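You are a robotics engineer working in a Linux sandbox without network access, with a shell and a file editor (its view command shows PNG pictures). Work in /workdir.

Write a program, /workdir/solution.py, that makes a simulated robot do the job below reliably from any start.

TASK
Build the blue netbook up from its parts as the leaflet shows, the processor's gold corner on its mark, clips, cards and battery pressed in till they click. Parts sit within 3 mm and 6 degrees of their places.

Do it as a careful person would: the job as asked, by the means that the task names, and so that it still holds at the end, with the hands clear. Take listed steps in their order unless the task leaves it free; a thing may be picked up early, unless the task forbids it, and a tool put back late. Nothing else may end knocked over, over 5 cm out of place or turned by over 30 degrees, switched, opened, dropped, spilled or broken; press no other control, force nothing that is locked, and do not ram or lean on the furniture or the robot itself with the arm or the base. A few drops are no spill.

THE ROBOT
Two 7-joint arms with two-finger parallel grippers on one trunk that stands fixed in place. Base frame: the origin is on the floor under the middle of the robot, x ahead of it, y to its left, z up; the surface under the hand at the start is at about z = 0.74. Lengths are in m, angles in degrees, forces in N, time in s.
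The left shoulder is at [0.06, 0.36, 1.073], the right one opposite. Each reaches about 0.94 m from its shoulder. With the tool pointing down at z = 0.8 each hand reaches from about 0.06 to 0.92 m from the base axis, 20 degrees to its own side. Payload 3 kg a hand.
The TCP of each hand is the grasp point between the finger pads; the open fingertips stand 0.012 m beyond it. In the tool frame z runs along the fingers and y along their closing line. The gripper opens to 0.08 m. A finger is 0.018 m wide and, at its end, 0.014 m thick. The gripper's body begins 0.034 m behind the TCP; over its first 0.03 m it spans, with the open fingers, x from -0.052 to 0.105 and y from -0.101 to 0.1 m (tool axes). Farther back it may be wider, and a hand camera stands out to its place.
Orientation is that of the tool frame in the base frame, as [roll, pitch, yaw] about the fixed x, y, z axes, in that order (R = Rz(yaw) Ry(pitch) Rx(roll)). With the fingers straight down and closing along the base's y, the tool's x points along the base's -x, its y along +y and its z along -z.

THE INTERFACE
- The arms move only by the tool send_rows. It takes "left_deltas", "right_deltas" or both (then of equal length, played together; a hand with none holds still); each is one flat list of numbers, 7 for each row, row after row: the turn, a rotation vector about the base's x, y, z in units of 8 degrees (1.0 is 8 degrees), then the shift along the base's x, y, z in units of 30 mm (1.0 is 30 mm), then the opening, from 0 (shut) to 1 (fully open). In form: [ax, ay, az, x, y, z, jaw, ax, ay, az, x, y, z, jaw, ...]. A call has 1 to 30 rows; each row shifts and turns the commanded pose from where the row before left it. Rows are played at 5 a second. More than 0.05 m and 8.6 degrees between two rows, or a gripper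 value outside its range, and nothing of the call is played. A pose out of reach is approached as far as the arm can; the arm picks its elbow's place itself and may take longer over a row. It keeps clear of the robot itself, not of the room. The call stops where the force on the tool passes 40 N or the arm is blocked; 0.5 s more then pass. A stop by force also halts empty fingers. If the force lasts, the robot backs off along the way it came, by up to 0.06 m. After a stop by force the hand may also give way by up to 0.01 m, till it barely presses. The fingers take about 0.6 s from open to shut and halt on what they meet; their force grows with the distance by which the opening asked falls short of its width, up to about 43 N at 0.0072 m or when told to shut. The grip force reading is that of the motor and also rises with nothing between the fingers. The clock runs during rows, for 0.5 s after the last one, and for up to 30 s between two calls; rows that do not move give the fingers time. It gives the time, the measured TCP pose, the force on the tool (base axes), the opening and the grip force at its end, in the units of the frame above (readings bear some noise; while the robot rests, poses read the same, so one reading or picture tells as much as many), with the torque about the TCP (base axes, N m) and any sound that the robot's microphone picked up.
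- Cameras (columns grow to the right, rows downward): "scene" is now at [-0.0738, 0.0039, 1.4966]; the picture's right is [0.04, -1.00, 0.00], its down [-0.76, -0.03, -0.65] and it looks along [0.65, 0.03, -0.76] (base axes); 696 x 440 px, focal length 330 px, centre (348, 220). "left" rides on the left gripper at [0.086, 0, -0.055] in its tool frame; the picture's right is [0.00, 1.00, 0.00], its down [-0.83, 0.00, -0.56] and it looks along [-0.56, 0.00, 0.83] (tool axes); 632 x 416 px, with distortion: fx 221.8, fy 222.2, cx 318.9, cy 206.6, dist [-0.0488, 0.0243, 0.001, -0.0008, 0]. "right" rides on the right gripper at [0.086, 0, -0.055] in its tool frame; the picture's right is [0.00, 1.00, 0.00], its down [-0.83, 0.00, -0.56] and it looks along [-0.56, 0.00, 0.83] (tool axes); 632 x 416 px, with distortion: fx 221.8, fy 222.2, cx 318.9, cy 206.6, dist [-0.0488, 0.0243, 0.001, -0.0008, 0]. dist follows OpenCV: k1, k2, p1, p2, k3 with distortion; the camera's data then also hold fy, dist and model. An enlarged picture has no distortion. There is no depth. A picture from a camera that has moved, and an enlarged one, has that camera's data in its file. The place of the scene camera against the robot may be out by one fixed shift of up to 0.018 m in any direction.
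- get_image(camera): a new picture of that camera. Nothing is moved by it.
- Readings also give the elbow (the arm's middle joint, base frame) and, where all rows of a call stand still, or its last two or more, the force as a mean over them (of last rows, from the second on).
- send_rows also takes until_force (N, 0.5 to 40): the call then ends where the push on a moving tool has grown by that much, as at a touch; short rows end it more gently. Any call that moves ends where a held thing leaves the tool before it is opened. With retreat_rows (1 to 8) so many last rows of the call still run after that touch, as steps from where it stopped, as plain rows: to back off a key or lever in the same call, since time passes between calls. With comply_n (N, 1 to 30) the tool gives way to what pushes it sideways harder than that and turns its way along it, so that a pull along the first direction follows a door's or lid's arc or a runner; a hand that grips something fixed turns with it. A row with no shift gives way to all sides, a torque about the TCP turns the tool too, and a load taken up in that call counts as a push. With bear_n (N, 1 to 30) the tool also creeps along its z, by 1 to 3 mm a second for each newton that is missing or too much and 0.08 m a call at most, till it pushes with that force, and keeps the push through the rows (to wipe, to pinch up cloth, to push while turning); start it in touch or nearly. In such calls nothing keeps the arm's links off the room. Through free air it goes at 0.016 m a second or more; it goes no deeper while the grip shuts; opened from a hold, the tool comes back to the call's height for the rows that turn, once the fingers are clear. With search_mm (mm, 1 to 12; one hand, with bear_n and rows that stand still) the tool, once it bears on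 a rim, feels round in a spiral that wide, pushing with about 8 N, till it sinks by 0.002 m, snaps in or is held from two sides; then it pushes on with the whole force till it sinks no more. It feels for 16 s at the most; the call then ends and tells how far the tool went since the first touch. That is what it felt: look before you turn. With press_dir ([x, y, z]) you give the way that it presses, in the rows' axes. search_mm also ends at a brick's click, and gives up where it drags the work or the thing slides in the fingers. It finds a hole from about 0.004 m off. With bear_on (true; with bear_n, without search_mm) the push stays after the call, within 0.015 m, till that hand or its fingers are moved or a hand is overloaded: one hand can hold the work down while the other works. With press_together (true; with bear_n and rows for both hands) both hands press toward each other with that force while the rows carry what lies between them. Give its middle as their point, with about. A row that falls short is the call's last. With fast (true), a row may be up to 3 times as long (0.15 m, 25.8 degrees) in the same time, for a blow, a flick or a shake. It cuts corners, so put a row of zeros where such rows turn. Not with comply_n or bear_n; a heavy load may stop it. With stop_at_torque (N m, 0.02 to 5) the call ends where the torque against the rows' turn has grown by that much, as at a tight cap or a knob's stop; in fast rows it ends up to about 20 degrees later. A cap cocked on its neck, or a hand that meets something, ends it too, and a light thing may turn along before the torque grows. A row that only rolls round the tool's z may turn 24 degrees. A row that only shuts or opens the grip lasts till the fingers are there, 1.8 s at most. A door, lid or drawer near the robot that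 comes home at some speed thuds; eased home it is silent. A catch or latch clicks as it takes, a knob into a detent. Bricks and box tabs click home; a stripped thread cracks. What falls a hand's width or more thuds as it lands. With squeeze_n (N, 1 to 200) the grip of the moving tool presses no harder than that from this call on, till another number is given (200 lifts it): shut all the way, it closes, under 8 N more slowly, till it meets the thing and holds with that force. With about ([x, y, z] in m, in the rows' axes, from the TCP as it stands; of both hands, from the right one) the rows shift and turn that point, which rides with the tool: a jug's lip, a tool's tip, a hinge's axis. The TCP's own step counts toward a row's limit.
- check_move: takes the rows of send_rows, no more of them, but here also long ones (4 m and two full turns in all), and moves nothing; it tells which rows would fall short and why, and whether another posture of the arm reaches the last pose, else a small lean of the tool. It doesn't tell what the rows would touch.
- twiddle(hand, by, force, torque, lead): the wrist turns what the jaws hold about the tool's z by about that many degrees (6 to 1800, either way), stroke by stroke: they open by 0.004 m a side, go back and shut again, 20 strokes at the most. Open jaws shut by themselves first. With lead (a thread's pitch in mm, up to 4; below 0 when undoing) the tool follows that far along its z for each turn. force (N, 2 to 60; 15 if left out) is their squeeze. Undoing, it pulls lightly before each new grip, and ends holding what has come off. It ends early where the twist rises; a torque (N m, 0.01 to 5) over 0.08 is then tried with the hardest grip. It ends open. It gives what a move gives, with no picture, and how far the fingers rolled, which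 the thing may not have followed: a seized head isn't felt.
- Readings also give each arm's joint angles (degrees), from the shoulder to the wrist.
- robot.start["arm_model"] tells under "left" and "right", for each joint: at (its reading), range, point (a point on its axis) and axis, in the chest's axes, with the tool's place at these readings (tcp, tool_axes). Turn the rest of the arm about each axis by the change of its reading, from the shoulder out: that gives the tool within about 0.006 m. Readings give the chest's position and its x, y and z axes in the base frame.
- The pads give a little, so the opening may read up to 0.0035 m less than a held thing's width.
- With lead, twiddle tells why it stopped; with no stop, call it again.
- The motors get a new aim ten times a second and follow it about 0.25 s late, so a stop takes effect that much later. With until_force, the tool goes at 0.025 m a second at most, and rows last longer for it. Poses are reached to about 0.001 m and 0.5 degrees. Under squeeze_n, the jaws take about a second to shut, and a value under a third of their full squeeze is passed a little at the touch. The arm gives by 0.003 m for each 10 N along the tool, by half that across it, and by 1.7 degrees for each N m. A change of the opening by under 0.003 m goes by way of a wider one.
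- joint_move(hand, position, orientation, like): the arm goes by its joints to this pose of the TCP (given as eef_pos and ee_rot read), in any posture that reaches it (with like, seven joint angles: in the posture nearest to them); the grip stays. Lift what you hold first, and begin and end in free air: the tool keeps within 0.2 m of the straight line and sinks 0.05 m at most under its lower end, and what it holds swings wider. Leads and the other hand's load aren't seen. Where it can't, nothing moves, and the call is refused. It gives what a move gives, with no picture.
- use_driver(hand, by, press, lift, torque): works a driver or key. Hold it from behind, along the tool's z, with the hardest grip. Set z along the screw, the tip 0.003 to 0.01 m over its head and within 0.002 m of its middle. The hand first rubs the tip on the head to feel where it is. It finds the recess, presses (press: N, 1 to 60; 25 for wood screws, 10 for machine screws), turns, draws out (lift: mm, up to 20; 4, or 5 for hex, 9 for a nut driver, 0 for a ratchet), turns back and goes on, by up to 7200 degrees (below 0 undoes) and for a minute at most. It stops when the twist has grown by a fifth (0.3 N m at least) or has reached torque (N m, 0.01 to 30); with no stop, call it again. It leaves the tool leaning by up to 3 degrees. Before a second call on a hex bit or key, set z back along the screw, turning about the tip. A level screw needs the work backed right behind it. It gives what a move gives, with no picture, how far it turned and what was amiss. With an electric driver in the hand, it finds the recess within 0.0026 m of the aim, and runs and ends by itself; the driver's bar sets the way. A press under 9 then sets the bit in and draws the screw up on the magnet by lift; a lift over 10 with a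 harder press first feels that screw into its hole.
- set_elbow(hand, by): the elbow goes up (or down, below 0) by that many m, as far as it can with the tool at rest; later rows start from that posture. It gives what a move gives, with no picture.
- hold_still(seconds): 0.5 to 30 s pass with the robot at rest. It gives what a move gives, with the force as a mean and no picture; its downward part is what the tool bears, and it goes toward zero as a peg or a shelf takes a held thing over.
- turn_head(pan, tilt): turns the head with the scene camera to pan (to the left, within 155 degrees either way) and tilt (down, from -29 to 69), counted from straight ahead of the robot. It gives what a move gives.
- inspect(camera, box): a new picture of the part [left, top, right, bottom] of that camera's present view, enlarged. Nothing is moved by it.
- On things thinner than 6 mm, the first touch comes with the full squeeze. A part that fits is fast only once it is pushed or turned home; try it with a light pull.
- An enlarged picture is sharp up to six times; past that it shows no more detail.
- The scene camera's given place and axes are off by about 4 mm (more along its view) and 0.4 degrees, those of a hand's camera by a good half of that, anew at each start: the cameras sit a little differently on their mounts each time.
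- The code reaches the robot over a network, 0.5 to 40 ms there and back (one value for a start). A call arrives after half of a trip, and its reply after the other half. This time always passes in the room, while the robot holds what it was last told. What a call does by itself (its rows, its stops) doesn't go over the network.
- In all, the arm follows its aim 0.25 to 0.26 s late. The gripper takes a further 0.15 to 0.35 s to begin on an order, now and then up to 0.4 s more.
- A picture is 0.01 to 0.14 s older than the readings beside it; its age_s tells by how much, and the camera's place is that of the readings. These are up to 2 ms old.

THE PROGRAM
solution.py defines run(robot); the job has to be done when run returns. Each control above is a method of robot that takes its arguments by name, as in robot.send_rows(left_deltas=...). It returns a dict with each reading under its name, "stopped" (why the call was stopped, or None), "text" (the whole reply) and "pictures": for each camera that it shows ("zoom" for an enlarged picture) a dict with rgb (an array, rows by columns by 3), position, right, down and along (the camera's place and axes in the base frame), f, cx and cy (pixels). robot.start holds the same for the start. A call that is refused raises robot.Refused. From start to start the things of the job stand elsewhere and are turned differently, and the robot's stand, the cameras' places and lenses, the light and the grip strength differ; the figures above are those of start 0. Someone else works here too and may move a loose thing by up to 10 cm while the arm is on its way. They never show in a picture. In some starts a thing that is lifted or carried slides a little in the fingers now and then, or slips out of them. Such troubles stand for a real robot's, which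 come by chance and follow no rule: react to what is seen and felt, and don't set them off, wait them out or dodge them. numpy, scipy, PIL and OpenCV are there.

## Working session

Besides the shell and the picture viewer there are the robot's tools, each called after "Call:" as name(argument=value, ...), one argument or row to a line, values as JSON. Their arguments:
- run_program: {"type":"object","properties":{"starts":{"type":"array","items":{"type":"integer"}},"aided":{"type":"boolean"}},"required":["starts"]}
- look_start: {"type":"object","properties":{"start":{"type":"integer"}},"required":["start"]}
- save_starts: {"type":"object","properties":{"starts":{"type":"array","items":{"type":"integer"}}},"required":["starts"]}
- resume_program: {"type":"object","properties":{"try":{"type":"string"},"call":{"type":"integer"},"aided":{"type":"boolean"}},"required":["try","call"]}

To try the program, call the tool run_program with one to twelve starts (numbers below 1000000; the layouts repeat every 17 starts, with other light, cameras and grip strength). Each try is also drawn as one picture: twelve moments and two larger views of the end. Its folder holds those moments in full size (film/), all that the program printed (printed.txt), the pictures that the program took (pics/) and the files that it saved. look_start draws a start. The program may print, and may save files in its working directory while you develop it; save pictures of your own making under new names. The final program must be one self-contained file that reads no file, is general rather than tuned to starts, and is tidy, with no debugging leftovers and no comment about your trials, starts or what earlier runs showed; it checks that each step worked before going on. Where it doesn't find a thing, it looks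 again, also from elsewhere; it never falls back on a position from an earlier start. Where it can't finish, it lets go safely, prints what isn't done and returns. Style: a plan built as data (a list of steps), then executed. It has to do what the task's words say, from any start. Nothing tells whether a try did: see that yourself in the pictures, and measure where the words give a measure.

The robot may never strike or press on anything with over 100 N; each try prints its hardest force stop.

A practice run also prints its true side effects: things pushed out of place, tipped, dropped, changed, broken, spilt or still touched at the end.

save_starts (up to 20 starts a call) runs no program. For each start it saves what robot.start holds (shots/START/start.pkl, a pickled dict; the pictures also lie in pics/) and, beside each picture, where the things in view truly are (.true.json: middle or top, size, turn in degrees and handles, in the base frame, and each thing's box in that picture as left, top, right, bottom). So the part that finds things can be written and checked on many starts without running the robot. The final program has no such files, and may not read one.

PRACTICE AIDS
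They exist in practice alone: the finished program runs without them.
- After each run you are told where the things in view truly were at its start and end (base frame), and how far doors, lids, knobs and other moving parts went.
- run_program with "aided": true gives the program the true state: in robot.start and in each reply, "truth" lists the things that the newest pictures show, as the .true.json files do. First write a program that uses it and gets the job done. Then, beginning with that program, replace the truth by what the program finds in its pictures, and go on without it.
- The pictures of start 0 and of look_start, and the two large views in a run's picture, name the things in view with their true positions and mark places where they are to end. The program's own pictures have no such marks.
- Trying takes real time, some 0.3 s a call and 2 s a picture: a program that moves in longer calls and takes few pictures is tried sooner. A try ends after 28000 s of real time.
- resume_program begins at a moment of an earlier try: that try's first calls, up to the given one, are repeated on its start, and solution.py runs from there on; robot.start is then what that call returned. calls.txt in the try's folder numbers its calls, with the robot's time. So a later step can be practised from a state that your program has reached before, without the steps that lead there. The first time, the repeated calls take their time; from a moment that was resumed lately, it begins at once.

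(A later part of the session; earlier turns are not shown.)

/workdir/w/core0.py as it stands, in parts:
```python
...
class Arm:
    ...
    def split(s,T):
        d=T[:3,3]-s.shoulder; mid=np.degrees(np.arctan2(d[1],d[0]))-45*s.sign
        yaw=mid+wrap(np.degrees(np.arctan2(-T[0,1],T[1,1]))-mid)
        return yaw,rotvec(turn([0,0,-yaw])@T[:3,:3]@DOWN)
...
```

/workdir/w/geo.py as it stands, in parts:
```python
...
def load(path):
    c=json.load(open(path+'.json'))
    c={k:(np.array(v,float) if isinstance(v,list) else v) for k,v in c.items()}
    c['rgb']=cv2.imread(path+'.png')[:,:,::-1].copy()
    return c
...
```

```bash
cd /workdir; cat runs/010_start12/notes.txt | cut -c1-200; ls runs/010_start12 | head
```

```text
  40   78 main board right 3.13 [  0.     4.     8.65   6.28   6.28 -89.84] 0.00 0
  42   84 two views 0.76 [791.07 -21.5   10.78   0.06  -0.12 -85.24] 0.12
  49   91 down None [-0.27  0.79 -0.17  0.08  0.    0.13]
  52   94 grip 54.50 55.60 [-0.28 -0.07  0.02 -0.22 -0.4   0.13] [-1.1 -0.4  0.6]
  53   95 lifted 54.50
  58  101 hover [ 0.27 -0.1  -0.01  0.   -0.    0.07] 0.76 [-0.07 -0.11  0.03 -0.11 -0.09 -0.01] 54.50
  66  106 hover [ 0.26  0.15 -0.    0.   -0.   -0.03] 0.78 [-0.01  0.06  0.02 -0.07 -0.    0.03] 54.50
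  73  113  lower [-0.27  0.17  7.83  0.43  0.3  -0.14] [-0.2 -0.7 -1. ] None
  74  114  lower [-0.   -0.15  5.26 -0.17 -0.09  0.31] [ 0.6 -0.4 -0.4] None
  75  115  lower [ 0.43 -0.02  2.85 -0.07  0.3  -0.14] [-1.   0.8 -0.7] None
  76  116  lower [ 0.41  0.08  1.55 -0.07 -0.19 -0.21] [-0.8  0.1 -0.4] None
  77  117  lower [-0.44  0.26  0.14  0.13  0.01  0.12] [ 0.7 -0.6 -0.8] stopped in row 3 (right hand): the force on the tool changed by as much as was asked; the commanded pose now lies on the row's l
  78  119 open 59.30 [-0.18 -0.55  0.23 -0.02  0.13  0.12] [0.1 0.1 0.2]
  81  120 check 0.87 [-0.75  0.1   0.   -0.    0.01  0.17]
  83  124 processor right 0.30 [  0.    0.    1.5   0.    0.  180. ] 0.00 0.30
  86  128 two views 0.83 [660.22 -96.4   11.95  -0.8   -0.79 -81.1 ] 1.03
  88  132 down None [ 0.17 -0.3   0.4  -0.   -0.1   0.01]
  94  136 grip 29.00 30 [ 0.93 -0.49 -0.5  -0.3  -0.    0.01] [-0.6  0.   0.2]
  95  138 lifted 29.00
 100  143 hover [ 0.58  0.28 -0.   -0.   -0.    0.15] 0.68 [ 1.86  0.08 -0.06  0.08 -0.2  -0.05] 29.00
 108  149 hover [-0.3   0.03 -0.   -0.    0.    0.03] 0.74 [ 0.1   0.02 -0.01  0.09 -0.25  0.05] 29.00
 115  156  lower [-0.17 -0.11  3.12  0.37  0.05 -0.08] [-0.3  0.3 -0.1] None
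 116  157  lower [-0.37 -0.13  2.02 -0.13  0.05 -0.07] [0.3 0.2 1.3] stopped in row 3 (right hand): the force on the tool changed by as much as was asked; the commanded pose now lies on the row's line
 117  159 open 33.90 [ 0.39  0.22  2.02  0.13 -0.05 -0.07] [-0.4 -0.2 -1.2]
 120  160 check 0.74 [-2.29  0.47  0.01 -0.   -0.   -0.  ]
 124  169 fan left 0.01 [ 0.  2.  4.  0.  0. 90.] 0.00 0
 127  174 two views 0.75 [785.57 194.33   0.12   0.43  -0.58 -85.25] 0.66
 131  179 down None [-0.27  0.16 -0.2  -0.    0.2   0.06]
 133  181 grip 51.20 52 [ 0.11  0.13  0.2  -0.   -0.2  -0.34] [ 0.6  0.  -0.5]
 134  182 lifted 51.20
 139  187 hover [-1.22 -0.15  0.    0.    0.    0.05] 0.76 [-0.18 -0.61  0.01  0.21 -0.06  0.05] 51.20
 147  192 hover [0.18 0.01 0.   0.   0.   0.11] 0.70 [-0.02 -0.01  0.03  0.09 -0.05 -0.03] 51.20
 154  199  lower [-0.54  0.03  7.96  0.11  0.2   0.  ] [ 0.6 -0.2  0.8] None
 155  200  lower [-0.21 -0.17  6.96  0.11  0.1   0.  ] [-1.3  0.1  0.7] None
 156  201  lower [ 0.52 -0.03  4.68 -0.39 -0.    0.  ] [-0.7  1.5 -1. ] None
 157  202  lower [-0.05  0.32  3.56  0.1  -0.1   0.  ] [-1.9  1.7 -0.4] None
 158  203  lower [ 0.23  0.52  0.96  0.11 -0.    0.  ] [-0.1  0.2 -0.3] None
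 159  204  lower [ 0.12  0.25  0.45  0.21 -0.01  0.  ] [ 0.1  0.  -0.2] stopped in row 3 (left hand): the force on the tool changed by as much as was asked; the commanded pose now lies on the row's li
 160  206 open 56.00 [-0.26  0.18  0.46 -0.   -0.21  0.  ] [ 0.4  0.1 -1. ]
 163  208 check 0.77 [-1.95  0.15  0.01  0.    0.   -0.73]
 166  212 fan left 2.00 [ 0.  -4.2  5.   0.   0.  90. ] 0.00 1.00
 169  215 two views 0.75 [ 642.    294.03    1.46   -0.05    0.3  -101.54] 0.27
 172  219 down None [ 0.85  0.32 -0.57 -0.23  0.26 -0.46]
 178  224 grip 51.30 52 [-0.45  0.25 -0.08 -0.23  0.16 -0.46] [ 0.8  0.5 -0.6]
 179  226 lifted 51.30
 184  230 hover [-2.31  0.41  0.    0.   -0.   -0.01] 0.67 [-0.48 -1.46 -0.09 -0.43  0.09  0.27] 51.30
 192  236 hover [ 0.14  0.26  0.    0.   -0.    0.13] 0.61 [ 0.04 -0.05 -0.03  0.01 -0.05  0.14] 51.30
 199  242  lower [-0.1   0.04  8.8   0.23 -0.23 -0.21] [ 1.   0.8 -0.2] None
 200  243  lower [-0.57  0.92  8.    0.13 -0.03  0.29] [0.1 0.3 1.4] None
 201  245  lower [-0.39 -0.95  4.69 -0.07 -0.03  0.09] [-0.5  0.   0.9] stopped in row 4 (left hand): the force on the tool changed by as much as was asked; the commanded pose now lies on the row's li
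 202  246 open 56.00 [-0.92  0.35  4.8  -0.03  0.07  0.09] [0.1 0.2 0.8]
 205  247 check 0.73 [-0.15 -0.25  0.    0.   -0.    0.15]
 211  254 heat sink left 0.27 [ 0.  70.   1.8  0.   0.  90. ] 0.00 0
 214  256 two views 0.66 [392.2  236.39   2.63   4.72  -4.5  -89.05] 5.89
 219  262 down stopped in row 5 (left hand): the force on the tool changed by as much as was asked; the commanded pose now lies on the row's line, as far along as the tool got [ 0.34  0.22  1.13  0.01
 225  267 grip 9.30 9 [ 0.03  0.75  0.96  0.13 -0.01  0.24] [-1.9  1.8 15.5]
 226  268 lifted 9.40
 231  273 hover [-0.18 -0.27  0.01  0.   -0.   -0.09] 0.43 [-1.05 -0.09  1.41 -2.13  0.28 -0.79] 9.40
 239  279 hover [ 0.39  0.34  0.    0.   -0.    0.04] 0.59 [ 1.04 -0.02  1.22 -1.79 -0.15  1.47] 9.40
 246  287  lower [-0.16 -0.23  7.78  0.26  0.13  0.05] [ 0.   0.  -0.5] None
 247  288  lower [-0.05  0.92  5.39 -0.24  0.14  0.05] [ 0.4 -1.3 -0.1] None
 248  289  lower [-0.06  0.07  2.98  0.26  0.13  0.05] [ 0.  -0.2 -0.1] None
 249  290  lower [ 0.58 -0.29  0.99 -0.24  0.04  0.14] [ 0.1  0.4 -1. ] None
 250  292  lower [-0.62 -0.19 -0.37  0.06 -0.37 -0.28] [ 0.1 -0.2  0.6] stopped in row 2 (left hand): the force on the tool changed by as much as was asked; the commanded pose now lies on the row's li
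 251  292 open 14.30 [-0.22  0.3  -0.29 -0.38 -0.06 -0.26] [-1.5 -0.6 -0.4]
 254  294 check 0.87 [-1.03 -0.2   0.01 -0.01 -0.   -0.94]
 257  302 clip right 0.00 [  0.   0.   1.   0.   0. -75.] -75.00 0
 260  306 two views 0.92 [ 511.18 -286.43   -0.82   -0.39   -0.24   -0.  ] 0.45
 267  313 down None [ 0.42 -0.48 -0.2  -0.    0.2   0.1 ]
 273  318 grip 11.20 12 [ 0.22 -0.28 -0.2   0.1  -0.1   0.2 ] [-0.2 -0.1 -0.3]
 274  319 lifted 11.20
 279  325 hover [-0.08  0.74 -0.    0.    0.    0.37] 0.78 [-0.33 -0.55  0.01 -0.13  0.02 -0.  ] 11.20
 287  331 hover [-0.22 -0.47 -0.    0.    0.   -0.39] 0.75 [ 0.01 -0.02  0.01 -0.22 -0.04 -0.  ] 11.20
 294  338  lower [-0.03  0.57  6.82 -0.23 -0.1   0.42] [-0.6 -0.2  0.1] None
 295  339  lower [-0.07 -0.25  3.12  0.21 -0.19 -0.18] [-0.4 -0.3  0. ] None
 296  340  lower [ 0.73  0.35  1.62  0.21 -0.19 -0.08] [ 0.3  0.7 -0.9] None
 297  341  lower [ 0.36 -0.48  0.42 -0.07  0.46 -0.18] [-0.1 -0.8 -0.6] stopped in row 3 (right hand): the force on the tool changed by as much as was asked; the commanded pose now lies on the row's l
 298  343 open 16.30 [ 0.06 -0.38  0.92 -0.36  0.05 -0.18] [ 1.1 -0.8  0.4]
 301  344 check 0.88 [ 0.2 -0.5  0.  -0.  -0.   0. ]
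 309  353 touch [0.07 0.57 1.1  0.2  0.   0.1 ] [-1.1  0.4  0.7] stopped in row 12 (right hand): the force on the tool changed by as much as was asked; the commanded pose now lies on the row's line, a
 310  355 press [ 0.23  0.61  1.    0.2  -0.1   0.1 ] [-1.7 -1.1  4.2] None False
 311  356 press [ 0.28  0.69  1.    0.2  -0.1   0.1 ] [-3.2 -2.2  7.9] None False
 312  357 press [ 0.37  0.64  0.9   0.2  -0.1   0.1 ] [-4.3 -5.1 13. ] None False
 313  359 press [ 0.39  0.64  0.9   0.2  -0.2   0.1 ] [-5.3 -3.2 16.2] None False
 316  360 check 0.89 [ 0.34 -0.53  0.   -0.   -0.    0.  ]
 319  363 clip right 0.00 [ 0.  0.  1.  0.  0. 30.] 0.00 0
 322  365 two views 0.52 [ 773.98 -166.62    0.81    0.09   -0.39   -0.  ] 0.40
 325  369 down None [ 0.46 -0.04 -0.   -0.1  -0.1   0.1 ]
 331  374 grip 11.00 12 [-0.05  0.03  0.9   0.1   0.2  -0.2 ] [-0.3  1.1 -0.6]
 332  375 lifted 11.00
 337  382 hover [-1.42 -1.41 -0.   -0.    0.   -0.17] 0.64 [ 0.41  0.11  0.02  0.05 -0.04 -0.  ] 11.00
 345  388 hover [-0.38  0.47 -0.   -0.    0.   -0.14] 0.61 [ 0.01 -0.01  0.01  0.03 -0.13 -0.  ] 11.00
 352  395  lower [-0.52 -0.65  5.42 -0.26  0.   -0.06] [-0.6 -1.  -0.1] None
 353  396  lower [ 0.49  0.38  3.42  0.32 -0.01 -0.07] [ 0.3 -0.1  0.8] None
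 354  397  lower [ 0.59  0.38  2.52  0.32 -0.01  0.03] [-1.3  0.6 -0.1] stopped in row 3 (right hand): the force on the tool changed by as much as was asked; the commanded pose now lies on the row's l
 355  398 open 16.10 [-0.32  0.51  2.72  0.28 -0.17 -0.06] [-0.6  0.   0.3]
 358  400 check 0.75 [ 2.34  0.73  0.01  0.   -0.   -0.  ]
 362  405 touch [-0.12  0.51  1.6   0.1  -0.3   0.  ] [ 0.3 -0.5 -0.5] stopped in row 10 (right hand): the force on the tool changed by as much as was asked; the commanded pose now lies on the row's l
 363  407 press [-0.35  0.52  1.1   0.1  -0.3   0.  ] [-1.6 -2.2  4.5] None False
 364  408 press [-0.5   0.49  1.1   0.1  -0.2   0.1 ] [-2.3 -2.8  9.1] None False
 365  409 press [-0.9  0.6  0.9  0.1 -0.2  0.1] [-3.2 -4.3 14.9] None False
 366  411 press [-0.88  0.53  0.9  -0.    0.1   0.  ] [-2.1 -2.4 15.9] None False
 369  412 check 0.90 [ 1.26  0.05  0.    0.   -0.    0.  ]
 372  418 memory module right 0.73 [  0.    0.    0.3   0.    0.  180. ] 0.00 0.72
 375  423 two views 0.72 [ 564.32 -217.55   10.28    0.12   -0.25  -81.21] 0.26
 378  427 down None [-0.17 -0.26  0.5  -0.1   0.1  -0.3 ]
 384  432 grip 29.20 30 [ 0.15 -0.21  0.6  -0.1   0.1   0.2 ] [ 0.6 -0.5  0.9]
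 385  433 lifted 29.20
 390  437 hover [ 1.69  0.3  -0.    0.   -0.    0.32] 0.89 [-0.26  0.49 -0.    0.01 -0.25  0.12] 29.20
 398  443 hover [-0.17  0.34 -0.   -0.   -0.    0.15] 0.88 [ 0.    0.02 -0.   -0.02  0.04  0.  ] 29.20
 405  450  lower [ 0.63 -0.25  3.21 -0.22 -0.   -0.02] [ 0.  -0.3 -0.2] None
 406  451  lower [-0.37 -0.34  1.71 -0.22 -0.   -0.02] [-1.6  0.4  0.3] stopped in row 2 (right hand): the force on the tool changed by as much as was asked; the commanded pose now lies on the row's l
 407  452 open 34.20 [ 0.37  0.23  1.61  0.22  0.   -0.02] [-0.1  0.4  0.2]
 410  454 check 0.86 [-1.05 -0.31  0.01  0.   -0.   -0.17]
 418  463 touch [-0.46 -0.26  0.5   0.1  -0.1  -0.  ] [0.2 0.3 1.3] stopped in row 10 (right hand): the force on the tool changed by as much as was asked; the commanded pose now lies on the row's line
 419  464 press [-0.57 -0.76  0.4   0.1  -0.1  -0.  ] [-0.6 -1.1  3.8] None False
 420  466 press [-0.47 -0.76  0.4   0.1  -0.1  -0.  ] [-3.1 -1.9  8.5] None False
 421  467 press [-0.47 -0.66  0.3   0.1  -0.1  -0.  ] [-5.1 -3.5 12.8] None False
 422  468 press [-0.37 -0.66  0.3   0.1  -0.1  -0.  ] [-6.2 -3.9 13.7] None False
 425  469 check 0.92 [-0.44 -0.1   0.   -0.   -0.   -0.13]
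 429  478 memory module left 0.72 [0.  0.  0.3 0.  0.  0. ] 0.00 0.72
 432  482 two views 0.81 [ 548.81 -124.25   11.26    0.01    0.11  -81.  ] 0.11
 436  487 down None [ 0.16  0.38 -0.1   0.3   0.3   0.01]
 442  492 grip 29.00 30 [ 0.73  0.08 -0.1   0.2  -0.2   0.01] [-0.6 -0.9  0.4]
 443  493 lifted 29.00
 445  495 FAILED memory module the hand was stopped on its way
 450  504 wireless card right 0.70 [  0.    0.    0.3   0.    0.  180. ] 0.00 0.70
 453  508 two views 0.78 [ 619.08 -201.53   10.33   -0.27   -0.35  -81.05] 0.40
 457  513 down None [ 0.49 -0.17 -0.1   0.2  -0.1  -0.25]
 463  518 grip 21.20 22 [-0.03  1.04 -0.2   0.3  -0.1   0.15] [-0.7 -0.3 -0.1]
 464  519 lifted 21.20
 469  524 hover [-0.48 -1.06 -0.   -0.    0.   -0.34] 0.72 [ 0.11 -0.7  -0.   -0.02 -0.28 -0.05] 21.20
 477  530 hover [ 0.02  0.38 -0.    0.    0.    0.01] 0.70 [-0.07 -0.01  0.    0.02 -0.16  0.04] 21.20
 484  536  lower [ 0.46  0.24  4.3   0.19 -0.13 -0.44] [-0.1  0.8  0.5] None
 485  537  lower [-0.04  0.35  1.5   0.19 -0.13  0.06] [-0.1  0.4  0.4] None
 486  538  lower [-0.34  0.45  1.39 -0.31 -0.13  0.06] [-0.5 -0.3 -0.2] stopped in row 2 (right hand): the force on the tool changed by as much as was asked; the commanded pose now lies on the row's l
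 487  540 open 25.80 [ 0.45 -0.54  1.4   0.31  0.13  0.06] [0.6 0.  0.3]
 490  542 check 0.93 [-0.31 -0.19  0.   -0.    0.    0.13]
 498  550 touch [-0.05  0.18 -0.12  0.1   0.1   0.1 ] [ 0.  -0.3  1.1] stopped in row 10 (right hand): the force on the tool changed by as much as was asked; the commanded pose now lies on the row's l
 499  552 press [-0.05  0.21 -0.12  0.2   0.1   0.1 ] [-0.8 -0.2  2.1] None False
 500  553 press [ 0.07  0.2  -0.22  0.2   0.    0.1 ] [-1.4  0.4  7. ] None False
 501  554 press [ 0.17  0.24 -0.32 -0.1   0.   -0.4 ] [-1.7 -1.6 11.6] None False
 502  556 press [ 0.18  0.34 -0.32 -0.1   0.   -0.4 ] [-3.6 -3.2 17.3] None False
 505  557 check 0.88 [ 0.38 -0.4  -0.01 -0.   -0.    0.11]
 509  565 storage card left 6.40 [0.  0.  0.3 0.  0.  0. ] 0.00 6.40
 512  568 two views 0.63 [ 605.3  -111.83   11.44    0.05    0.17  -80.91] 0.16
 517  574 down None [ 0.79 -0.46 -0.2  -0.1   0.   -0.06]
 523  579 grip 21.00 22 [-0.46 -0.16  0.5  -0.1  -0.1   0.14] [-0.3 -0.1  0.4]
 524  580 lifted 21.00
 529  585 hover [-0.38 -0.55  0.   -0.   -0.   -0.02] 0.79 [ 0.58  0.28  0.01 -0.07 -0.03  0.37] 21.00
 537  591 hover [ 0.7   0.28  0.   -0.   -0.   -0.11] 0.70 [ 0.    0.   -0.   -0.1  -0.06 -0.03] 21.00
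 544  597  lower [-0.56 -0.26  7.6   0.21 -0.08 -0.16] [0. 0. 1.] None
 545  598  lower [ 0.44 -0.17  5.9   0.21 -0.08 -0.16] [-0.4  0.   0.1] stopped in row 3 (left hand): the force on the tool changed by as much as was asked; the commanded pose now lies on the row's li
 546  600 open 25.80 [ 0.35  0.34  6.1   0.21 -0.08 -0.16] [ 0.6 -0.1  0.6]
 549  602 check 0.75 [-0.55  2.38  0.   -0.   -0.    0.13]
 553  608 touch [-0.58 -0.85 -0.03  0.1   0.3  -0.  ] [ 1.  -0.1  0.1] stopped in row 11 (left hand): the force on the tool changed by as much as was asked; the commanded pose now lies on the row's li
 554  609 press [-1.48 -0.75 -0.13  0.1   0.3  -0.  ] [-0.6  1.6  5.3] None False
 555  610 press [-1.48 -0.75 -0.13  0.1   0.3  -0.  ] [-1.5  2.6 10.5] None False
 556  612 press [-1.5  -0.63 -0.23  0.2   0.4  -0.  ] [ 0.   2.9 12.5] None False
 557  613 press [-1.6  -0.52 -0.23  0.2   0.4  -0.  ] [-2.   5.1 18. ] None False
 560  614 check 0.68 [-1.73  1.79 -0.   -0.   -0.    0.36]
 564  625 clock cell right 1.40 [0.  0.  0.8 0.  0.  0. ] 210.00 1.40
 567  629 two views 0.64 [ 668.45 -153.11   10.81    0.22   -0.07    0.  ] 0.23
 572  634 down None [-0.48  0.05 -0.9  -0.1  -0.2  -0.1 ]
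 578  639 grip 18.50 20 [ 0.02 -0.07  0.    0.3   0.3  -0.1 ] [-0.1 -0.9  1. ]
 579  640 lifted 18.50
 584  645 hover [ 0.05  0.39 -0.    0.   -0.    0.31] 0.52 [ 0.4   0.07  0.   -0.08  0.1   0.  ] 18.50
 592  651 hover [ 0.11 -0.1   0.   -0.    0.    0.14] 0.66 [ 0.11 -0.07 -0.   -0.03  0.06  0.  ] 18.50
 599  657  lower [ 1.14  0.15  3.61 -0.3   0.25  0.29] [-0.1 -0.1  0. ] None
 600  659  lower [-0.93 -0.22  1.52  0.1  -0.05 -0.21] [ 0.5 -0.3  0.9] stopped in row 3 (right hand): the force on the tool changed by as much as was asked; the commanded pose now lies on the row's l
 601  660 open 23.80 [-0.92  0.02  1.81  0.1  -0.05 -0.21] [ 0.6 -1.7  0.3]
 604  662 check 0.97 [-0.15 -2.4  -0.    0.    0.   -0.  ]
 606  664 USB board right 2.50 [ -3.5   0.    3.7  -0.   -0.  -90. ] 0.00 2.50
 609  671 two views 0.71 [ 677.76 -209.93   10.23   -0.06    0.06  -81.  ] 0.08
 616  678 down None [ 0.3   0.58 -0.1  -0.1   0.1  -0.42]
 622  684 grip 14.60 15.20 [-0.42  1.08 -0.2   0.3  -0.   -0.32] [0.2 0.6 0.3]
 623  685 lifted 15.00
 628  690 hover [-2.12  1.61 -0.    0.    0.01 -0.3 ] 0.61 [ 0.88 -0.43  0.02 -0.29  0.03 -0.11] 14.10
 636  696 hover [ 0.03  0.27 -0.    0.01  0.   -0.08] 0.62 [ 0.01 -0.03  0.   -0.37  0.08 -0.14] 14.10
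 643  702  lower [ 0.25  0.47  7.1  -0.28  0.2   0.24] [ 0.3  0.7 -0.3] None
 644  703  lower [-0.22 -0.19  5.52  0.22 -0.3   0.24] [-0.1  0.1 -0.6] None
 645  704  lower [-0.46  0.08  2.49  0.22  0.2  -0.26] [0.5 0.1 1. ] None
 646  705  lower [ 0.05 -0.06  2.32 -0.28 -0.2  -0.26] [ 1.6 -1.   1.4] None
 647  707 open 19.40 [ 0.28  0.29  2.01  0.4  -0.18  0.14] [0.7 0.2 2.9]
 650  708 check 0.75 [-1.91 -0.85  0.   -0.    0.    0.48]
 652  712 speaker right 4.01 [-4.    0.    5.75  0.    8.    0.  ] 0.00 0.58
 655  718 two views 0.78 [ 850.84 -189.13   -0.78    0.47    0.34  174.03] 0.38
 658  722 down None [ 0.79 -0.68  0.28 -0.19 -0.1  -0.07]
 664  727 grip 21.00 22 [-0.64  0.05  0.38  0.14  0.   -0.27] [ 0.3 -0.3 -0.3]
 665  728 lifted 21.00
 670  732 hover [-2.07 -1.05 -0.01 -0.01 -0.    0.36] 0.78 [-0.14 -0.08 -0.01  0.01 -0.07 -0.21] 21.00
 678  738 hover [ 0.03  0.3   0.    0.01  0.   -0.06] 0.74 [-0.   -0.01 -0.    0.   -0.05 -0.05] 21.00
 685  744  lower [-0.01 -0.51  9.23 -0.21 -0.02  0.01] [ 0.7  0.1 -0.6] None
 686  745  lower [-0.78 -0.33  6.14  0.28 -0.12  0.04] [-1.3  0.4 -1.3] None
 687  746  lower [ 0.34  0.11  4.82 -0.11  0.18 -0.01] [0.6 0.4 0. ] stopped in row 2 (right hand): the force on the tool changed by as much as was asked; the commanded pose now lies on the row's line
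 688  747 open 25.90 [-0.33  0.14  4.84 -0.11  0.18 -0.02] [ 0.8 -0.1  0.3]
 691  749 check 0.76 [ 0.09  0.12  0.   -0.   -0.   -0.09]
 693  754 speaker right 0.70 [0.  0.  4.5 0.  0.  0. ] 0.00 0.70
 696  757 two views 0.84 [ 767.25 -275.97   -0.32    0.3    -0.17   34.36] 0.34
 703  764 down None [-0.25 -0.19 -0.4   0.1  -0.1  -0.06]
 709  769 grip 21.00 22 [-0.21 -0.33 -0.2   0.    0.5  -0.06] [ 0.3 -0.2  0.3]
 710  770 lifted 21.00
 715  776 hover [-0.01 -0.13  0.    0.   -0.    0.03] 0.46 [-2.62 -0.16 -0.07  0.   -0.48  0.28] 21.00
 723  782 hover [-0.01  0.48  0.    0.   -0.   -0.14] 0.51 [-0.72 -0.01 -0.03  0.07  0.05  0.09] 21.00
 730  788  lower [ 0.25 -0.31 10.69  0.35  0.26  0.1 ] [0.7 0.2 0.5] stopped in row 2 (right hand): the force on the tool changed by as much as was asked; the commanded pose now lies on the row's line
 731  790 open 26.20 [ 0.32 -0.24 10.58  0.34  0.17  0.11] [0.2 0.8 0.1]
 734  791 check 0.20 [ 1.64 -0.61  0.   -0.    0.    0.05]
 737  800 battery left 1.51 [0.  0.  5.5 0.  0.  0. ] 0.00 1.51
 740  804 two views 0.73 [803.29 342.49   0.75   0.14  -0.35 -92.17] 0.34
 744  809 down None [ 1.8   0.37 -0.3   0.1  -0.1  -0.33]
 750  814 grip 41.70 42 [-0.18 -0.19 -0.1  -0.3  -0.1   0.17] [-0.3  0.6  0.2]
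 751  815 lifted 41.70
 756  820 hover [ 0.95  0.33  0.    0.   -0.    0.68] 0.86 [ 1.29 -0.09  0.04 -0.1  -0.21  0.  ] 41.70
 764  826 hover [-0.14 -0.39  0.    0.   -0.01 -0.44] 0.72 [ 0.1   0.25 -0.04  0.02 -0.13 -0.2 ] 41.70
 771  832  lower [-0.01  0.3   5.13 -0.22  0.36 -0.03] [ 0.7 -0.2 -0.7] None
 772  833  lower [ 0.07  0.06  2.65  0.29 -0.23 -0.03] [ 0.  -1.4 -0.5] None
 773  834  lower [ 0.01  0.03  2.04 -0.12  0.27  0.07] [ 0.4 -2.5 -1.2] None
 774  835  lower [ 0.04 -0.09  1.54 -0.22  0.16  0.17] [0.8 0.  0.5] stopped in row 3 (left hand): the force on the tool changed by as much as was asked; the commanded pose now lies on the row's line,
 775  837 open 46.60 [-0.22  0.02  1.44 -0.21  0.07  0.07] [ 0.  -1.  -0.6]
 778  839 check 0.50 [ 0.73  5.94  0.   -0.   -0.01  0.39]
 786  848 touch [0.26 0.03 1.43 0.1  0.3  0.1 ] [ 0.5 -0.1 -0.8] stopped in row 11 (left hand): the force on the tool changed by as much as was asked; the commanded pose now lies on the row's line, as
 787  849 press [ 1.04 -0.09  0.43  0.1  -0.1   0.1 ] [-0.5  2.1  2.6] None False
 788  850 press [ 0.94 -0.09  0.43  0.1  -0.1   0.1 ] [-0.3  2.6  7.7] None False
 789  852 press [ 0.94 -0.01  0.43  0.   -0.1   0.1 ] [-4.8  3.9 13.3] None False
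 790  853 press [ 0.94 -0.01  0.33  0.   -0.1   0.1 ] [-6.7  5.  18.3] None False
 793  854 check 0.29 [-1.25 -2.13 -0.   -0.   -0.   -0.27]
calls.txt
film
film.png
log.pkl
notes.txt
pics
printed.txt
solution.py
```

View /workdir/runs/010_start12/film.png

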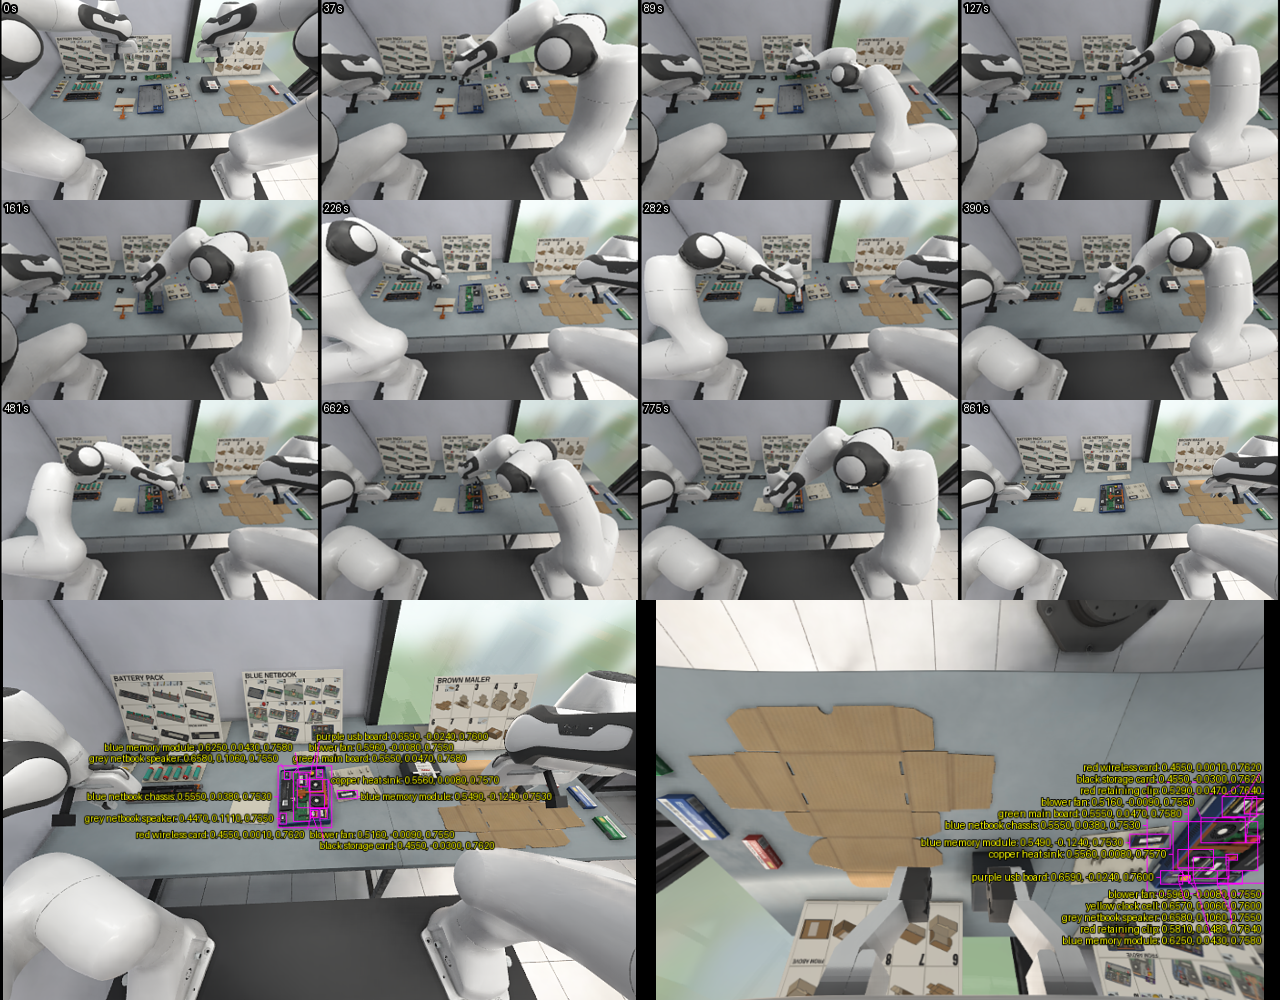

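```bash
cd /workdir && cat > w/lg.py <<'E'
import pickle,sys,glob,numpy as np
np.set_printoptions(suppress=True,precision=2,linewidth=250)
def rd(r): return glob.glob(f'/workdir/runs/{r}')[0] if glob.glob(f'/workdir/runs/{r}') else glob.glob(f'/workdir/runs/{r.replace("_","_start")}')[0]
def L(r): return pickle.load(open(rd(r)+'/log.pkl','rb'))
E
cd w; python3 - <<'E'
from lg import *
D=L('010_12'); log=D['log']
import collections
keys=collections.Counter(k for l in log for k in l['reply']); print({k:v for k,v in keys.items() if not k.startswith(('left_','right_'))})
print(log[444]['reply']['text'][:900])
for i,l in enumerate(log):
    for line in l['reply']['text'].split('\n'):
        if any(w in line.lower() for w in ('sound','click','thud','heard')): print(i+1,line[:200])
print([ (f['call'],f['pose'][:2,3].round(1)) for f in D['fits'] if f['name']=='chassis' and f['share']>.5][::3])
print(log[308]['reply']['text'][:500])
E
```

```text
{'stopped': 795, 'text': 795, 'time_s': 637, "right joints allow a turn about the tool's z of": 409, 'chest position': 637, 'chest axes': 637, 'head pan, tilt': 637, "left joints allow a turn about the tool's z of": 228, '0.98 times; it has an f, cx and cy of its own': 34, '1.93 times; it has an f, cx and cy of its own': 8, '1.43 times; it has an f, cx and cy of its own': 3, '1.50 times; it has an f, cx and cy of its own': 1, '1.45 times; it has an f, cx and cy of its own': 1, '1.59 times; it has an f, cx and cy of its own': 2, '1.44 times; it has an f, cx and cy of its own': 1, '2.21 times; it has an f, cx and cy of its own': 1, '2.49 times; it has an f, cx and cy of its own': 1, '1.90 times; it has an f, cx and cy of its own': 3, 'stopped in row 3 (right hand)': 5, '2.15 times; it has an f, cx and cy of its own': 1, '2.90 times; it has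 an f, cx and cy of its own': 1, '4.94 times; it has an f, cx and cy of its own': 1, '4.16 times; it has an f, cx and cy of its own': 1, '4.12 times; it has an f, cx and cy of its own': 2, '4.68 times; it has an f, cx and cy of its own': 1, '2.31 times; it has an f, cx and cy of its own': 1, '3.41 times; it has an f, cx and cy of its own': 1, '2.61 times; it has an f, cx and cy of its own': 1, '2.59 times; it has an f, cx and cy of its own': 1, 'stopped in row 3 (left hand)': 4, '3.25 times; it has an f, cx and cy of its own': 2, '2.73 times; it has an f, cx and cy of its own': 2, '3.55 times; it has an f, cx and cy of its own': 1, '2.75 times; it has an f, cx and cy of its own': 1, 'stopped in row 4 (left hand)': 1, '3.43 times; it has an f, cx and cy of its own': 3, '1.78 times; it has an f, cx and cy of its own': 1, '1.48 times; it has an f, cx and cy of its own': 1, '1.77 times; it has an f, cx and cy of its own': 1, 'stopped in row 5 (left hand)': 1, '1.41 times; it has an f, cx and cy of its own': 1, 'stopped in row 2 (left hand)': 1, '1.21 times; it has an f, cx and cy of its own': 1, '3.79 times; it has an f, cx and cy of its own': 1, '4.91 times; it has an f, cx and cy of its own': 8, '1.09 times; it has an f, cx and cy of its own': 2, '1.02 times; it has an f, cx and cy of its own': 1, 'heard': 6, '4.97 times; it has an f, cx and cy of its own': 4, '1.11 times; it has an f, cx and cy of its own': 1, 'stopped in row 12 (right hand)': 1, '3.58 times; it has an f, cx and cy of its own': 1, '1.08 times; it has an f, cx and cy of its own': 4, '4.63 times; it has an f, cx and cy of its own': 3, '1.01 times; it has an f, cx and cy of its own': 1, '4.92 times; it has an f, cx and cy of its own': 1, '1.10 times; it has an f, cx and cy of its own': 1, 'stopped in row 10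 (right hand)': 3, '3.28 times; it has an f, cx and cy of its own': 2, '3.01 times; it has an f, cx and cy of its own': 2, '2.66 times; it has an f, cx and cy of its own': 1, '2.67 times; it has an f, cx and cy of its own': 1, 'stopped in row 2 (right hand)': 4, '2.86 times; it has an f, cx and cy of its own': 1, '2.84 times; it has an f, cx and cy of its own': 1, '2.12 times; it has an f, cx and cy of its own': 1, '1.39 times; it has an f, cx and cy of its own': 1, '4.38 times; it has an f, cx and cy of its own': 2, '1.27 times; it has an f, cx and cy of its own': 1, '4.74 times; it has an f, cx and cy of its own': 1, '1.47 times; it has an f, cx and cy of its own': 1, '1.40 times; it has an f, cx and cy of its own': 1, '2.47 times; it has an f, cx and cy of its own': 1, '3.63 times; it has an f, cx and cy of its own': 2, '3.64 times; it has an f, cx and cy of its own': 1, '3.99 times; it has an f, cx and cy of its own': 1, 'stopped in row 11 (left hand)': 2, '3.86 times; it has an f, cx and cy of its own': 1, '3.13 times; it has an f, cx and cy of its own': 1, '1.15 times; it has an f, cx and cy of its own': 1, '1.06 times; it has an f, cx and cy of its own': 1, '1.19 times; it has an f, cx and cy of its own': 1, '4.48 times; it has an f, cx and cy of its own': 1, '3.26 times; it has an f, cx and cy of its own': 1, '1.55 times; it has an f, cx and cy of its own': 1, '4.23 times; it has an f, cx and cy of its own': 1, '1.60 times; it has an f, cx and cy of its own': 1, '3.54 times; it has an f, cx and cy of its own': 1, '1.62 times; it has an f, cx and cy of its own': 1, '2.89 times; it has an f, cx and cy of its own': 2, '1.58 times; it has an f, cx and cy of its own': 1, '3.48 times; it has an f, cx and cy of its own': 1, '1.64 times; it has an f, cx and cy of its own':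 1, '2.36 times; it has an f, cx and cy of its own': 1, '3.08 times; it has an f, cx and cy of its own': 1, '2.98 times; it has an f, cx and cy of its own': 1, '3.46 times; it has an f, cx and cy of its own': 1, '2.42 times; it has an f, cx and cy of its own': 1, '2.05 times; it has an f, cx and cy of its own': 1, '1.07 times; it has an f, cx and cy of its own': 1, '1.83 times; it has an f, cx and cy of its own': 1, '1.00 times; it has an f, cx and cy of its own': 1, '1.85 times; it has an f, cx and cy of its own': 1, '1.76 times; it has an f, cx and cy of its own': 1, '1.74 times; it has an f, cx and cy of its own': 1}
time_s: 495.0
left_eef_pos: [0.546, -0.1157, 0.803]
left_ee_rot: [179.6, 0.1, 94.0]
left_contact_force: [1.4, 0.0, 0.3]
left_moment: [-0.05, 0.06, -0.03]
left_width: 0.0001
left_grip_force: 15.1
left_joint angles: [1.7, 61.8, 53.5, 91.8, -57.8, 57.2, -11.5]
left_elbow: [0.3602, 0.2854, 1.1799]
right_eef_pos: [0.3277, -0.5012, 1.0027]
right_ee_rot: [-179.8, -0.2, -179.7]
right_contact_force: [0.0, 0.2, -0.3]
right_moment: [-0.03, -0.01, -0.02]
right_width: 0.0
right_grip_force: 23.2
right_joint angles: [-2.6, -45.1, -27.0, 165.7, -22.5, 58.2, -10.4]
right_elbow: [-0.1116, -0.3901, 1.35]
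left joints allow a turn about the tool's z of: [200.0, -190.0]
chest position: [-0.0, 0.0002, 1.073]
chest axes: [[1.0, 0.0001, -0.0001], [-0.0001, 1.0, -0.0002], [0.0001, 0.0002, 1.0]]
head pan, tilt: [-2.3, 50.3]
stopped in row 3 (left hand): the held thing left the tool; the commanded pose is now the m
297 heard: snap
362 heard: snap
418 heard: snap
498 heard: snap
553 heard: snap
786 heard: snap
[(13, array([547.6,  45.9])), (19, array([548.2,  47.2])), (19, array([546.8,  48.9])), (19, array([547.2,  49.1])), (38, array([549. ,  47.4])), (38, array([550.1,  49.8])), (38, array([548.1,  48.6])), (38, array([548. ,  48.2])), (100, array([546.7,  47.7])), (147, array([548. ,  47.9])), (231, array([550.1,  47.5])), (287, array([549.8,  46.9])), (390, array([549.8,  47. ])), (477, array([550.4,  47. ])), (584, array([550.1,  46.9])), (636, array([552.1,  45.1])), (715, array([554.1,  46. ])), (764, array([553.3,  45.6]))]
time_s: 353.4
left_eef_pos: [0.3304, 0.5018, 1.0037]
left_ee_rot: [179.9, 0.1, 179.9]
left_contact_force: [-0.4, -0.7, 0.3]
left_moment: [0.0, 0.01, -0.01]
left_width: 0.0143
left_grip_force: 0.1
left_joint angles: [-149.1, 69.8, 123.2, 161.5, -52.9, 80.5, 15.3]
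left_elbow: [-0.1468, 0.5631, 1.2239]
right_eef_pos: [0.5761, 0.058, 0.7793]
right_ee_rot: [179.8, 0.0, -149.0]
right_contact_force: [-1.1, 0.4, 0.7]
right_moment: [0.04, -0.02, -0.03]
right_width: 0.0001
right_grip_force: 23.6
right_joi
```

```bash
cd /workdir/w; python3 - <<'E'
from lg import *
from scipy.spatial.transform import Rotation as R
D=L('010_12'); log=D['log']
for a,b in ((58,78),(140,160),(393,407)):
  cmd=None
  for i in range(a,b):
    l=log[i]
    if l['name']!='send_rows': continue
    s='left' if 'left_deltas' in l['args'] else 'right'; rows=np.array(l['args'][s+'_deltas']).reshape(-1,7); r=l['reply']
    p=np.array(r[s+'_eef_pos'])*1000; Q=R.from_euler('xyz',r[s+'_ee_rot'],degrees=True)
    if cmd is None: cmd=p.copy(); C=Q; p0=p.copy(); Q0=Q
    else:
        cmd+=rows[:,3:6].sum(0)*30
        for w in rows: C=R.from_rotvec(w[:3]*8,degrees=True)*C
    print(i+1,len(rows),'cmd',cmd-p0,(C*Q0.inv()).as_rotvec(degrees=True),'meas',p-p0,(Q*Q0.inv()).as_rotvec(degrees=True),r[s+'_joint angles'],'STOP' if r['stopped'] else '')
  print()
E
```

```text
59 4 cmd [0. 0. 0.] [0. 0. 0.] meas [0. 0. 0.] [0. 0. 0.] [26.9, 44.0, 16.1, 99.4, -24.7, 45.3, -33.2] 
60 1 cmd [-0.88 -0.72  0.47] [ 0.1  -0.19 -0.24] meas [-1.2 -1.   0.7] [0. 0. 0.] [26.8, 43.7, 16.1, 99.9, -24.7, 45.2, -33.1] 
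61 1 cmd [-0.56 -0.44  0.25] [ 0.21 -0.38 -0.47] meas [-1.1 -0.7  0.5] [ 0.01 -0.5  -0.53] [27.1, 43.6, 15.8, 100.1, -25.0, 44.8, -32.3] 
62 1 cmd [-0.33 -0.46  0.22] [ 0.3  -0.08 -0.18] meas [-0.2 -1.3  0.7] [ 0.5  -0.09 -0.19] [26.5, 43.7, 16.2, 100.0, -24.6, 44.7, -33.3] 
63 1 cmd [-1.01  0.12 -0.  ] [-0.1  -0.18 -0.23] meas [-0.8 -0.4  0. ] [-0.2  -0.1  -0.09] [27.0, 43.9, 16.0, 99.6, -24.9, 45.4, -32.9] 
64 1 cmd [-1.09 -0.2   0.47] [ 0.21 -0.26 -0.38] meas [-1.3 -0.5  0.8] [ 0.3  -0.1  -0.59] [26.8, 43.7, 16.1, 100.0, -24.6, 44.8, -32.7] 
67 1 cmd [-0.94 -0.49  0.12] [-0.07 -0.36 -0.08] meas [-1.1 -1.3  0.8] [-0.2  -0.1   0.01] [27.0, 43.7, 16.0, 99.9, -24.9, 45.3, -32.9] 
68 1 cmd [-0.99  0.02 -0.23] [ 0.16 -0.45 -0.39] meas [-1.1 -0.8  0.2] [ 0.11 -0.49 -0.43] [27.0, 43.6, 15.8, 100.1, -24.9, 44.6, -32.4] 
69 1 cmd [-1.04  0.03  0.02] [ 0.09 -0.14 -0.25] meas [-0.9  0.3  1. ] [ 0.11 -0.49 -0.43] [27.1, 43.7, 15.9, 100.0, -24.9, 44.8, -32.3] 
70 1 cmd [-1.28 -1.06 -0.53] [ 0.01  0.16 -0.11] meas [-1.8 -1.2 -0.5] [0.1 0.  0.1] [26.7, 43.8, 16.1, 100.0, -24.7, 44.9, -33.2] 
71 1 cmd [-0.63 -0.65  0.43] [-0.06 -0.03 -0.5 ] meas [-0.1 -1.3  1.4] [ 0.1  0.  -0.5] [26.7, 43.8, 16.1, 99.7, -24.5, 45.3, -33.0] 
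72 1 cmd [-1.68 -0.13 -0.52] [-0.13 -0.23 -0.29] meas [-1.4 -0.2  0.2] [ 0.1  0.  -0.4] [26.8, 43.9, 16.1, 99.7, -24.5, 45.2, -32.8] 
73 2 cmd [-1.43 -0.72 -2.27] [-0.2  -0.42 -0.19] meas [-1.  -0.8 -1.1] [-0.39 -0.5  -0.43] [27.3, 44.0, 15.6, 99.7, -25.1, 45.2, -32.2] 
74 3 cmd [-1.58 -0.71 -4.72] [ 0.23 -0.11 -0.05] meas [-1.1 -0.7 -3.7] [ 0.2  -0.1   0.01] [26.9, 44.2, 16.0, 99.8, -24.9, 44.6, -33.0] 
75 2 cmd [-1.63 -0.8  -6.57] [ 0.06 -0.21 -0.35] meas [-1.7 -0.8 -6.1] [ 0.11 -0.49 -0.43] [27.2, 44.3, 15.6, 100.0, -25.2, 44.1, -32.2] 
76 2 cmd [-1.07 -0.79 -8.02] [-0.02  0.1  -0.21] meas [-1.5 -0.9 -7.4] [ 0.1  0.  -0.5] [27.0, 44.7, 15.8, 99.6, -24.8, 44.5, -32.6] 
77 3 cmd [ -0.72  -0.68 -10.17] [-0.09 -0.1  -0.01] meas [-0.7 -1.  -8.8] [-0.1  -0.2  -0.17] [27.2, 44.9, 15.6, 99.4, -25.2, 44.6, -32.6] STOP
78 1 cmd [ -0.72  -0.68 -10.17] [-0.09 -0.1  -0.01] meas [-0.6 -0.9 -8.7] [-0.1  -0.2  -0.17] [27.2, 44.9, 15.6, 99.3, -25.2, 44.5, -32.6] 

141 1 cmd [0. 0. 0.] [0. 0. 0.] meas [0. 0. 0.] [0. 0. 0.] [0.9, 49.4, 35.9, 102.4, -41.7, 42.5, -29.8] 
142 1 cmd [-0.47 -0.24 -0.14] [-0.28 -0.06 -0.34] meas [-0.1 -1.   0. ] [-0.   0.  -0.5] [0.9, 49.5, 36.0, 102.3, -41.8, 42.5, -30.2] 
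143 1 cmd [-0.83  0.51 -0.27] [-0.56 -0.12 -0.18] meas [-1.   0.  -1.1] [-0.5 -0.  -0.5] [0.5, 49.5, 36.1, 102.8, -41.8, 41.8, -30.3] 
144 1 cmd [-0.3   0.27  0.69] [-0.34 -0.17 -0.03] meas [0.  0.1 0.5] [-0.5  -0.01  0.  ] [0.5, 49.4, 36.1, 102.7, -41.6, 42.0, -30.0] 
145 1 cmd [-0.77 -0.08  0.05] [-0.13 -0.23 -0.37] meas [-0.3 -0.4  0.2] [ 0.  -0.5 -0.5] [1.1, 49.2, 35.7, 102.8, -42.2, 41.9, -29.7] 
148 1 cmd [-1.05  0.12 -0.31] [-0.32  0.17 -0.07] meas [-0.8  0.4 -0.1] [-0.4  0.3 -0.2] [0.5, 49.4, 36.1, 102.7, -41.4, 42.3, -30.3] 
149 1 cmd [-0.83 -0.49 -0.38] [-0.11 -0.23 -0.08] meas [-0.9 -0.6 -0.1] [-0.3 -0.3 -0.2] [0.9, 49.3, 35.8, 102.8, -41.9, 41.7, -29.8] 
150 1 cmd [-0.51 -0.1  -0.44] [-0.01 -0.04 -0.08] meas [-1.  -0.5 -0.1] [-0.3 -0.3 -0.2] [0.9, 49.3, 35.8, 102.8, -41.9, 41.8, -29.8] 
151 1 cmd [-0.09  0.19 -0.5 ] [ 0.09  0.16 -0.08] meas [-0.3 -0.5 -0.3] [ 0.2  0.2 -0.2] [1.1, 49.5, 35.9, 102.2, -41.6, 42.8, -30.1] 
152 1 cmd [-0.37  0.48 -0.37] [-0.3  -0.15 -0.09] meas [-0.1 -0.1  0.7] [-0.3 -0.3 -0.2] [0.8, 49.2, 35.9, 102.8, -41.8, 41.9, -29.9] 
153 1 cmd [-0.85  0.38 -1.23] [-0.19  0.05 -0.09] meas [-1.1 -0.2 -0.6] [-0.3  0.2 -0.3] [0.7, 49.4, 36.0, 102.6, -41.5, 42.2, -30.2] 
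154 2 cmd [-0.33  0.37 -2.79] [-0.09 -0.25  0.  ] meas [-0.1 -0.2 -3. ] [-0.3 -0.3 -0.2] [1.0, 49.6, 35.5, 102.6, -42.0, 41.5, -29.8] 
155 2 cmd [-0.81  0.36 -3.96] [ 0.02 -0.06 -0.  ] meas [-0.4  0.  -4. ] [-0.3 -0.2 -0.2] [1.1, 49.7, 35.5, 102.6, -42.0, 41.6, -29.8] 
156 3 cmd [-0.99  0.15 -6.12] [ 0.12  0.04 -0.01] meas [-1.1 -0.3 -6.3] [ 0.2 -0.1 -0.2] [1.5, 49.9, 35.2, 102.2, -42.1, 42.0, -29.6] 
157 2 cmd [-0.48  0.24 -7.98] [-0.27  0.03 -0.01] meas [-0.5 -0.5 -7.4] [-0.3 -0.  -0.2] [1.3, 50.2, 35.3, 102.2, -42.0, 41.6, -29.8] 
158 3 cmd [ -0.56   0.54 -10.75] [-0.17 -0.07 -0.02] meas [ -0.8  -0.7 -10. ] [-0.3 -0.1 -0.2] [1.4, 50.4, 35.1, 102.2, -42.2, 41.2, -29.7] 
159 3 cmd [ -0.34   1.03 -12.91] [-0.06 -0.07 -0.02] meas [ -0.7  -0.4 -10.5] [-0.4 -0.1 -0.2] [1.5, 50.5, 35.0, 102.2, -42.2, 41.2, -29.6] STOP
160 1 cmd [ -0.34   1.03 -12.91] [-0.06 -0.07 -0.02] meas [ -0.4   0.1 -10.5] [-0.4 -0.1 -0.2] [1.4, 50.5, 35.0, 102.2, -42.2, 41.1, -29.7] 

394 1 cmd [0. 0. 0.] [0. 0. 0.] meas [0. 0. 0.] [0. 0. 0.] [38.5, 49.3, -2.4, 89.5, 2.6, 41.4, 34.0] 
395 1 cmd [ 0.24  0.45 -0.51] [ 0.1  -0.24 -0.03] meas [-0.1  1.3 -0.4] [ 0.3  -0.09 -0.  ] [38.4, 49.4, -2.2, 89.5, 2.7, 41.1, 33.8] 
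396 1 cmd [ 0.58 -0.4  -0.62] [-0.1  -0.38 -0.06] meas [ 1.2 -0.2 -0.4] [-0.09 -0.6  -0.  ] [38.7, 49.3, -2.7, 89.7, 2.3, 40.9, 34.2] 
399 1 cmd [-0.19  0.11 -0.73] [0.07 0.02 0.06] meas [ 0.6  1.3 -0.4] [0. 0. 0.] [38.5, 49.5, -2.4, 89.2, 2.6, 41.6, 34.0] 
400 1 cmd [-0.35 -0.88 -0.84] [ 0.15 -0.18  0.18] meas [-0.5 -0.3 -0.5] [ 0.5  -0.09 -0.  ] [38.2, 49.1, -2.1, 90.0, 2.9, 40.8, 33.6] 
401 1 cmd [ 0.59 -0.27 -0.86] [-0.27 -0.29  0.31] meas [ 0.8 -0.3 -0.4] [ 0.01 -0.5   0.  ] [38.7, 49.3, -2.6, 89.7, 2.4, 40.8, 34.2] 
402 1 cmd [ 0.22  0.34 -0.97] [-0.2   0.01  0.43] meas [-0.4  0.8 -0.4] [-0.   0.   0.5] [38.4, 49.4, -2.3, 89.5, 2.5, 41.4, 33.6] 
403 1 cmd [ 1.06 -0.15 -1.08] [-0.12 -0.19  0.05] meas [ 0.5  0.4 -0.8] [0. 0. 0.] [38.5, 49.5, -2.4, 89.2, 2.6, 41.5, 34.0] 
404 1 cmd [ 0.99 -0.24 -0.79] [-0.04 -0.39  0.17] meas [ 0.5 -0.4 -0.7] [ 0.01 -0.5   0.  ] [38.6, 49.2, -2.6, 89.9, 2.3, 40.7, 34.2] 
405 2 cmd [ 0.93  0.47 -2.61] [ 0.03 -0.09  0.29] meas [-0.2  0.5 -2.9] [ 0.3  -0.19  0.1 ] [38.3, 49.5, -2.2, 89.7, 2.7, 40.7, 33.8] 
406 2 cmd [ 1.56  0.28 -4.22] [-0.19 -0.09  0.3 ] meas [ 0.8  0.6 -4.4] [ 0.3  -0.19  0.1 ] [38.3, 49.9, -2.2, 89.3, 2.7, 40.8, 33.8] STOP
407 1 cmd [ 1.56  0.28 -4.22] [-0.19 -0.09  0.3 ] meas [ 0.8  0.5 -4.5] [ 0.3  -0.19  0.1 ] [38.3, 49.8, -2.2, 89.3, 2.7, 40.8, 33.8] 
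```

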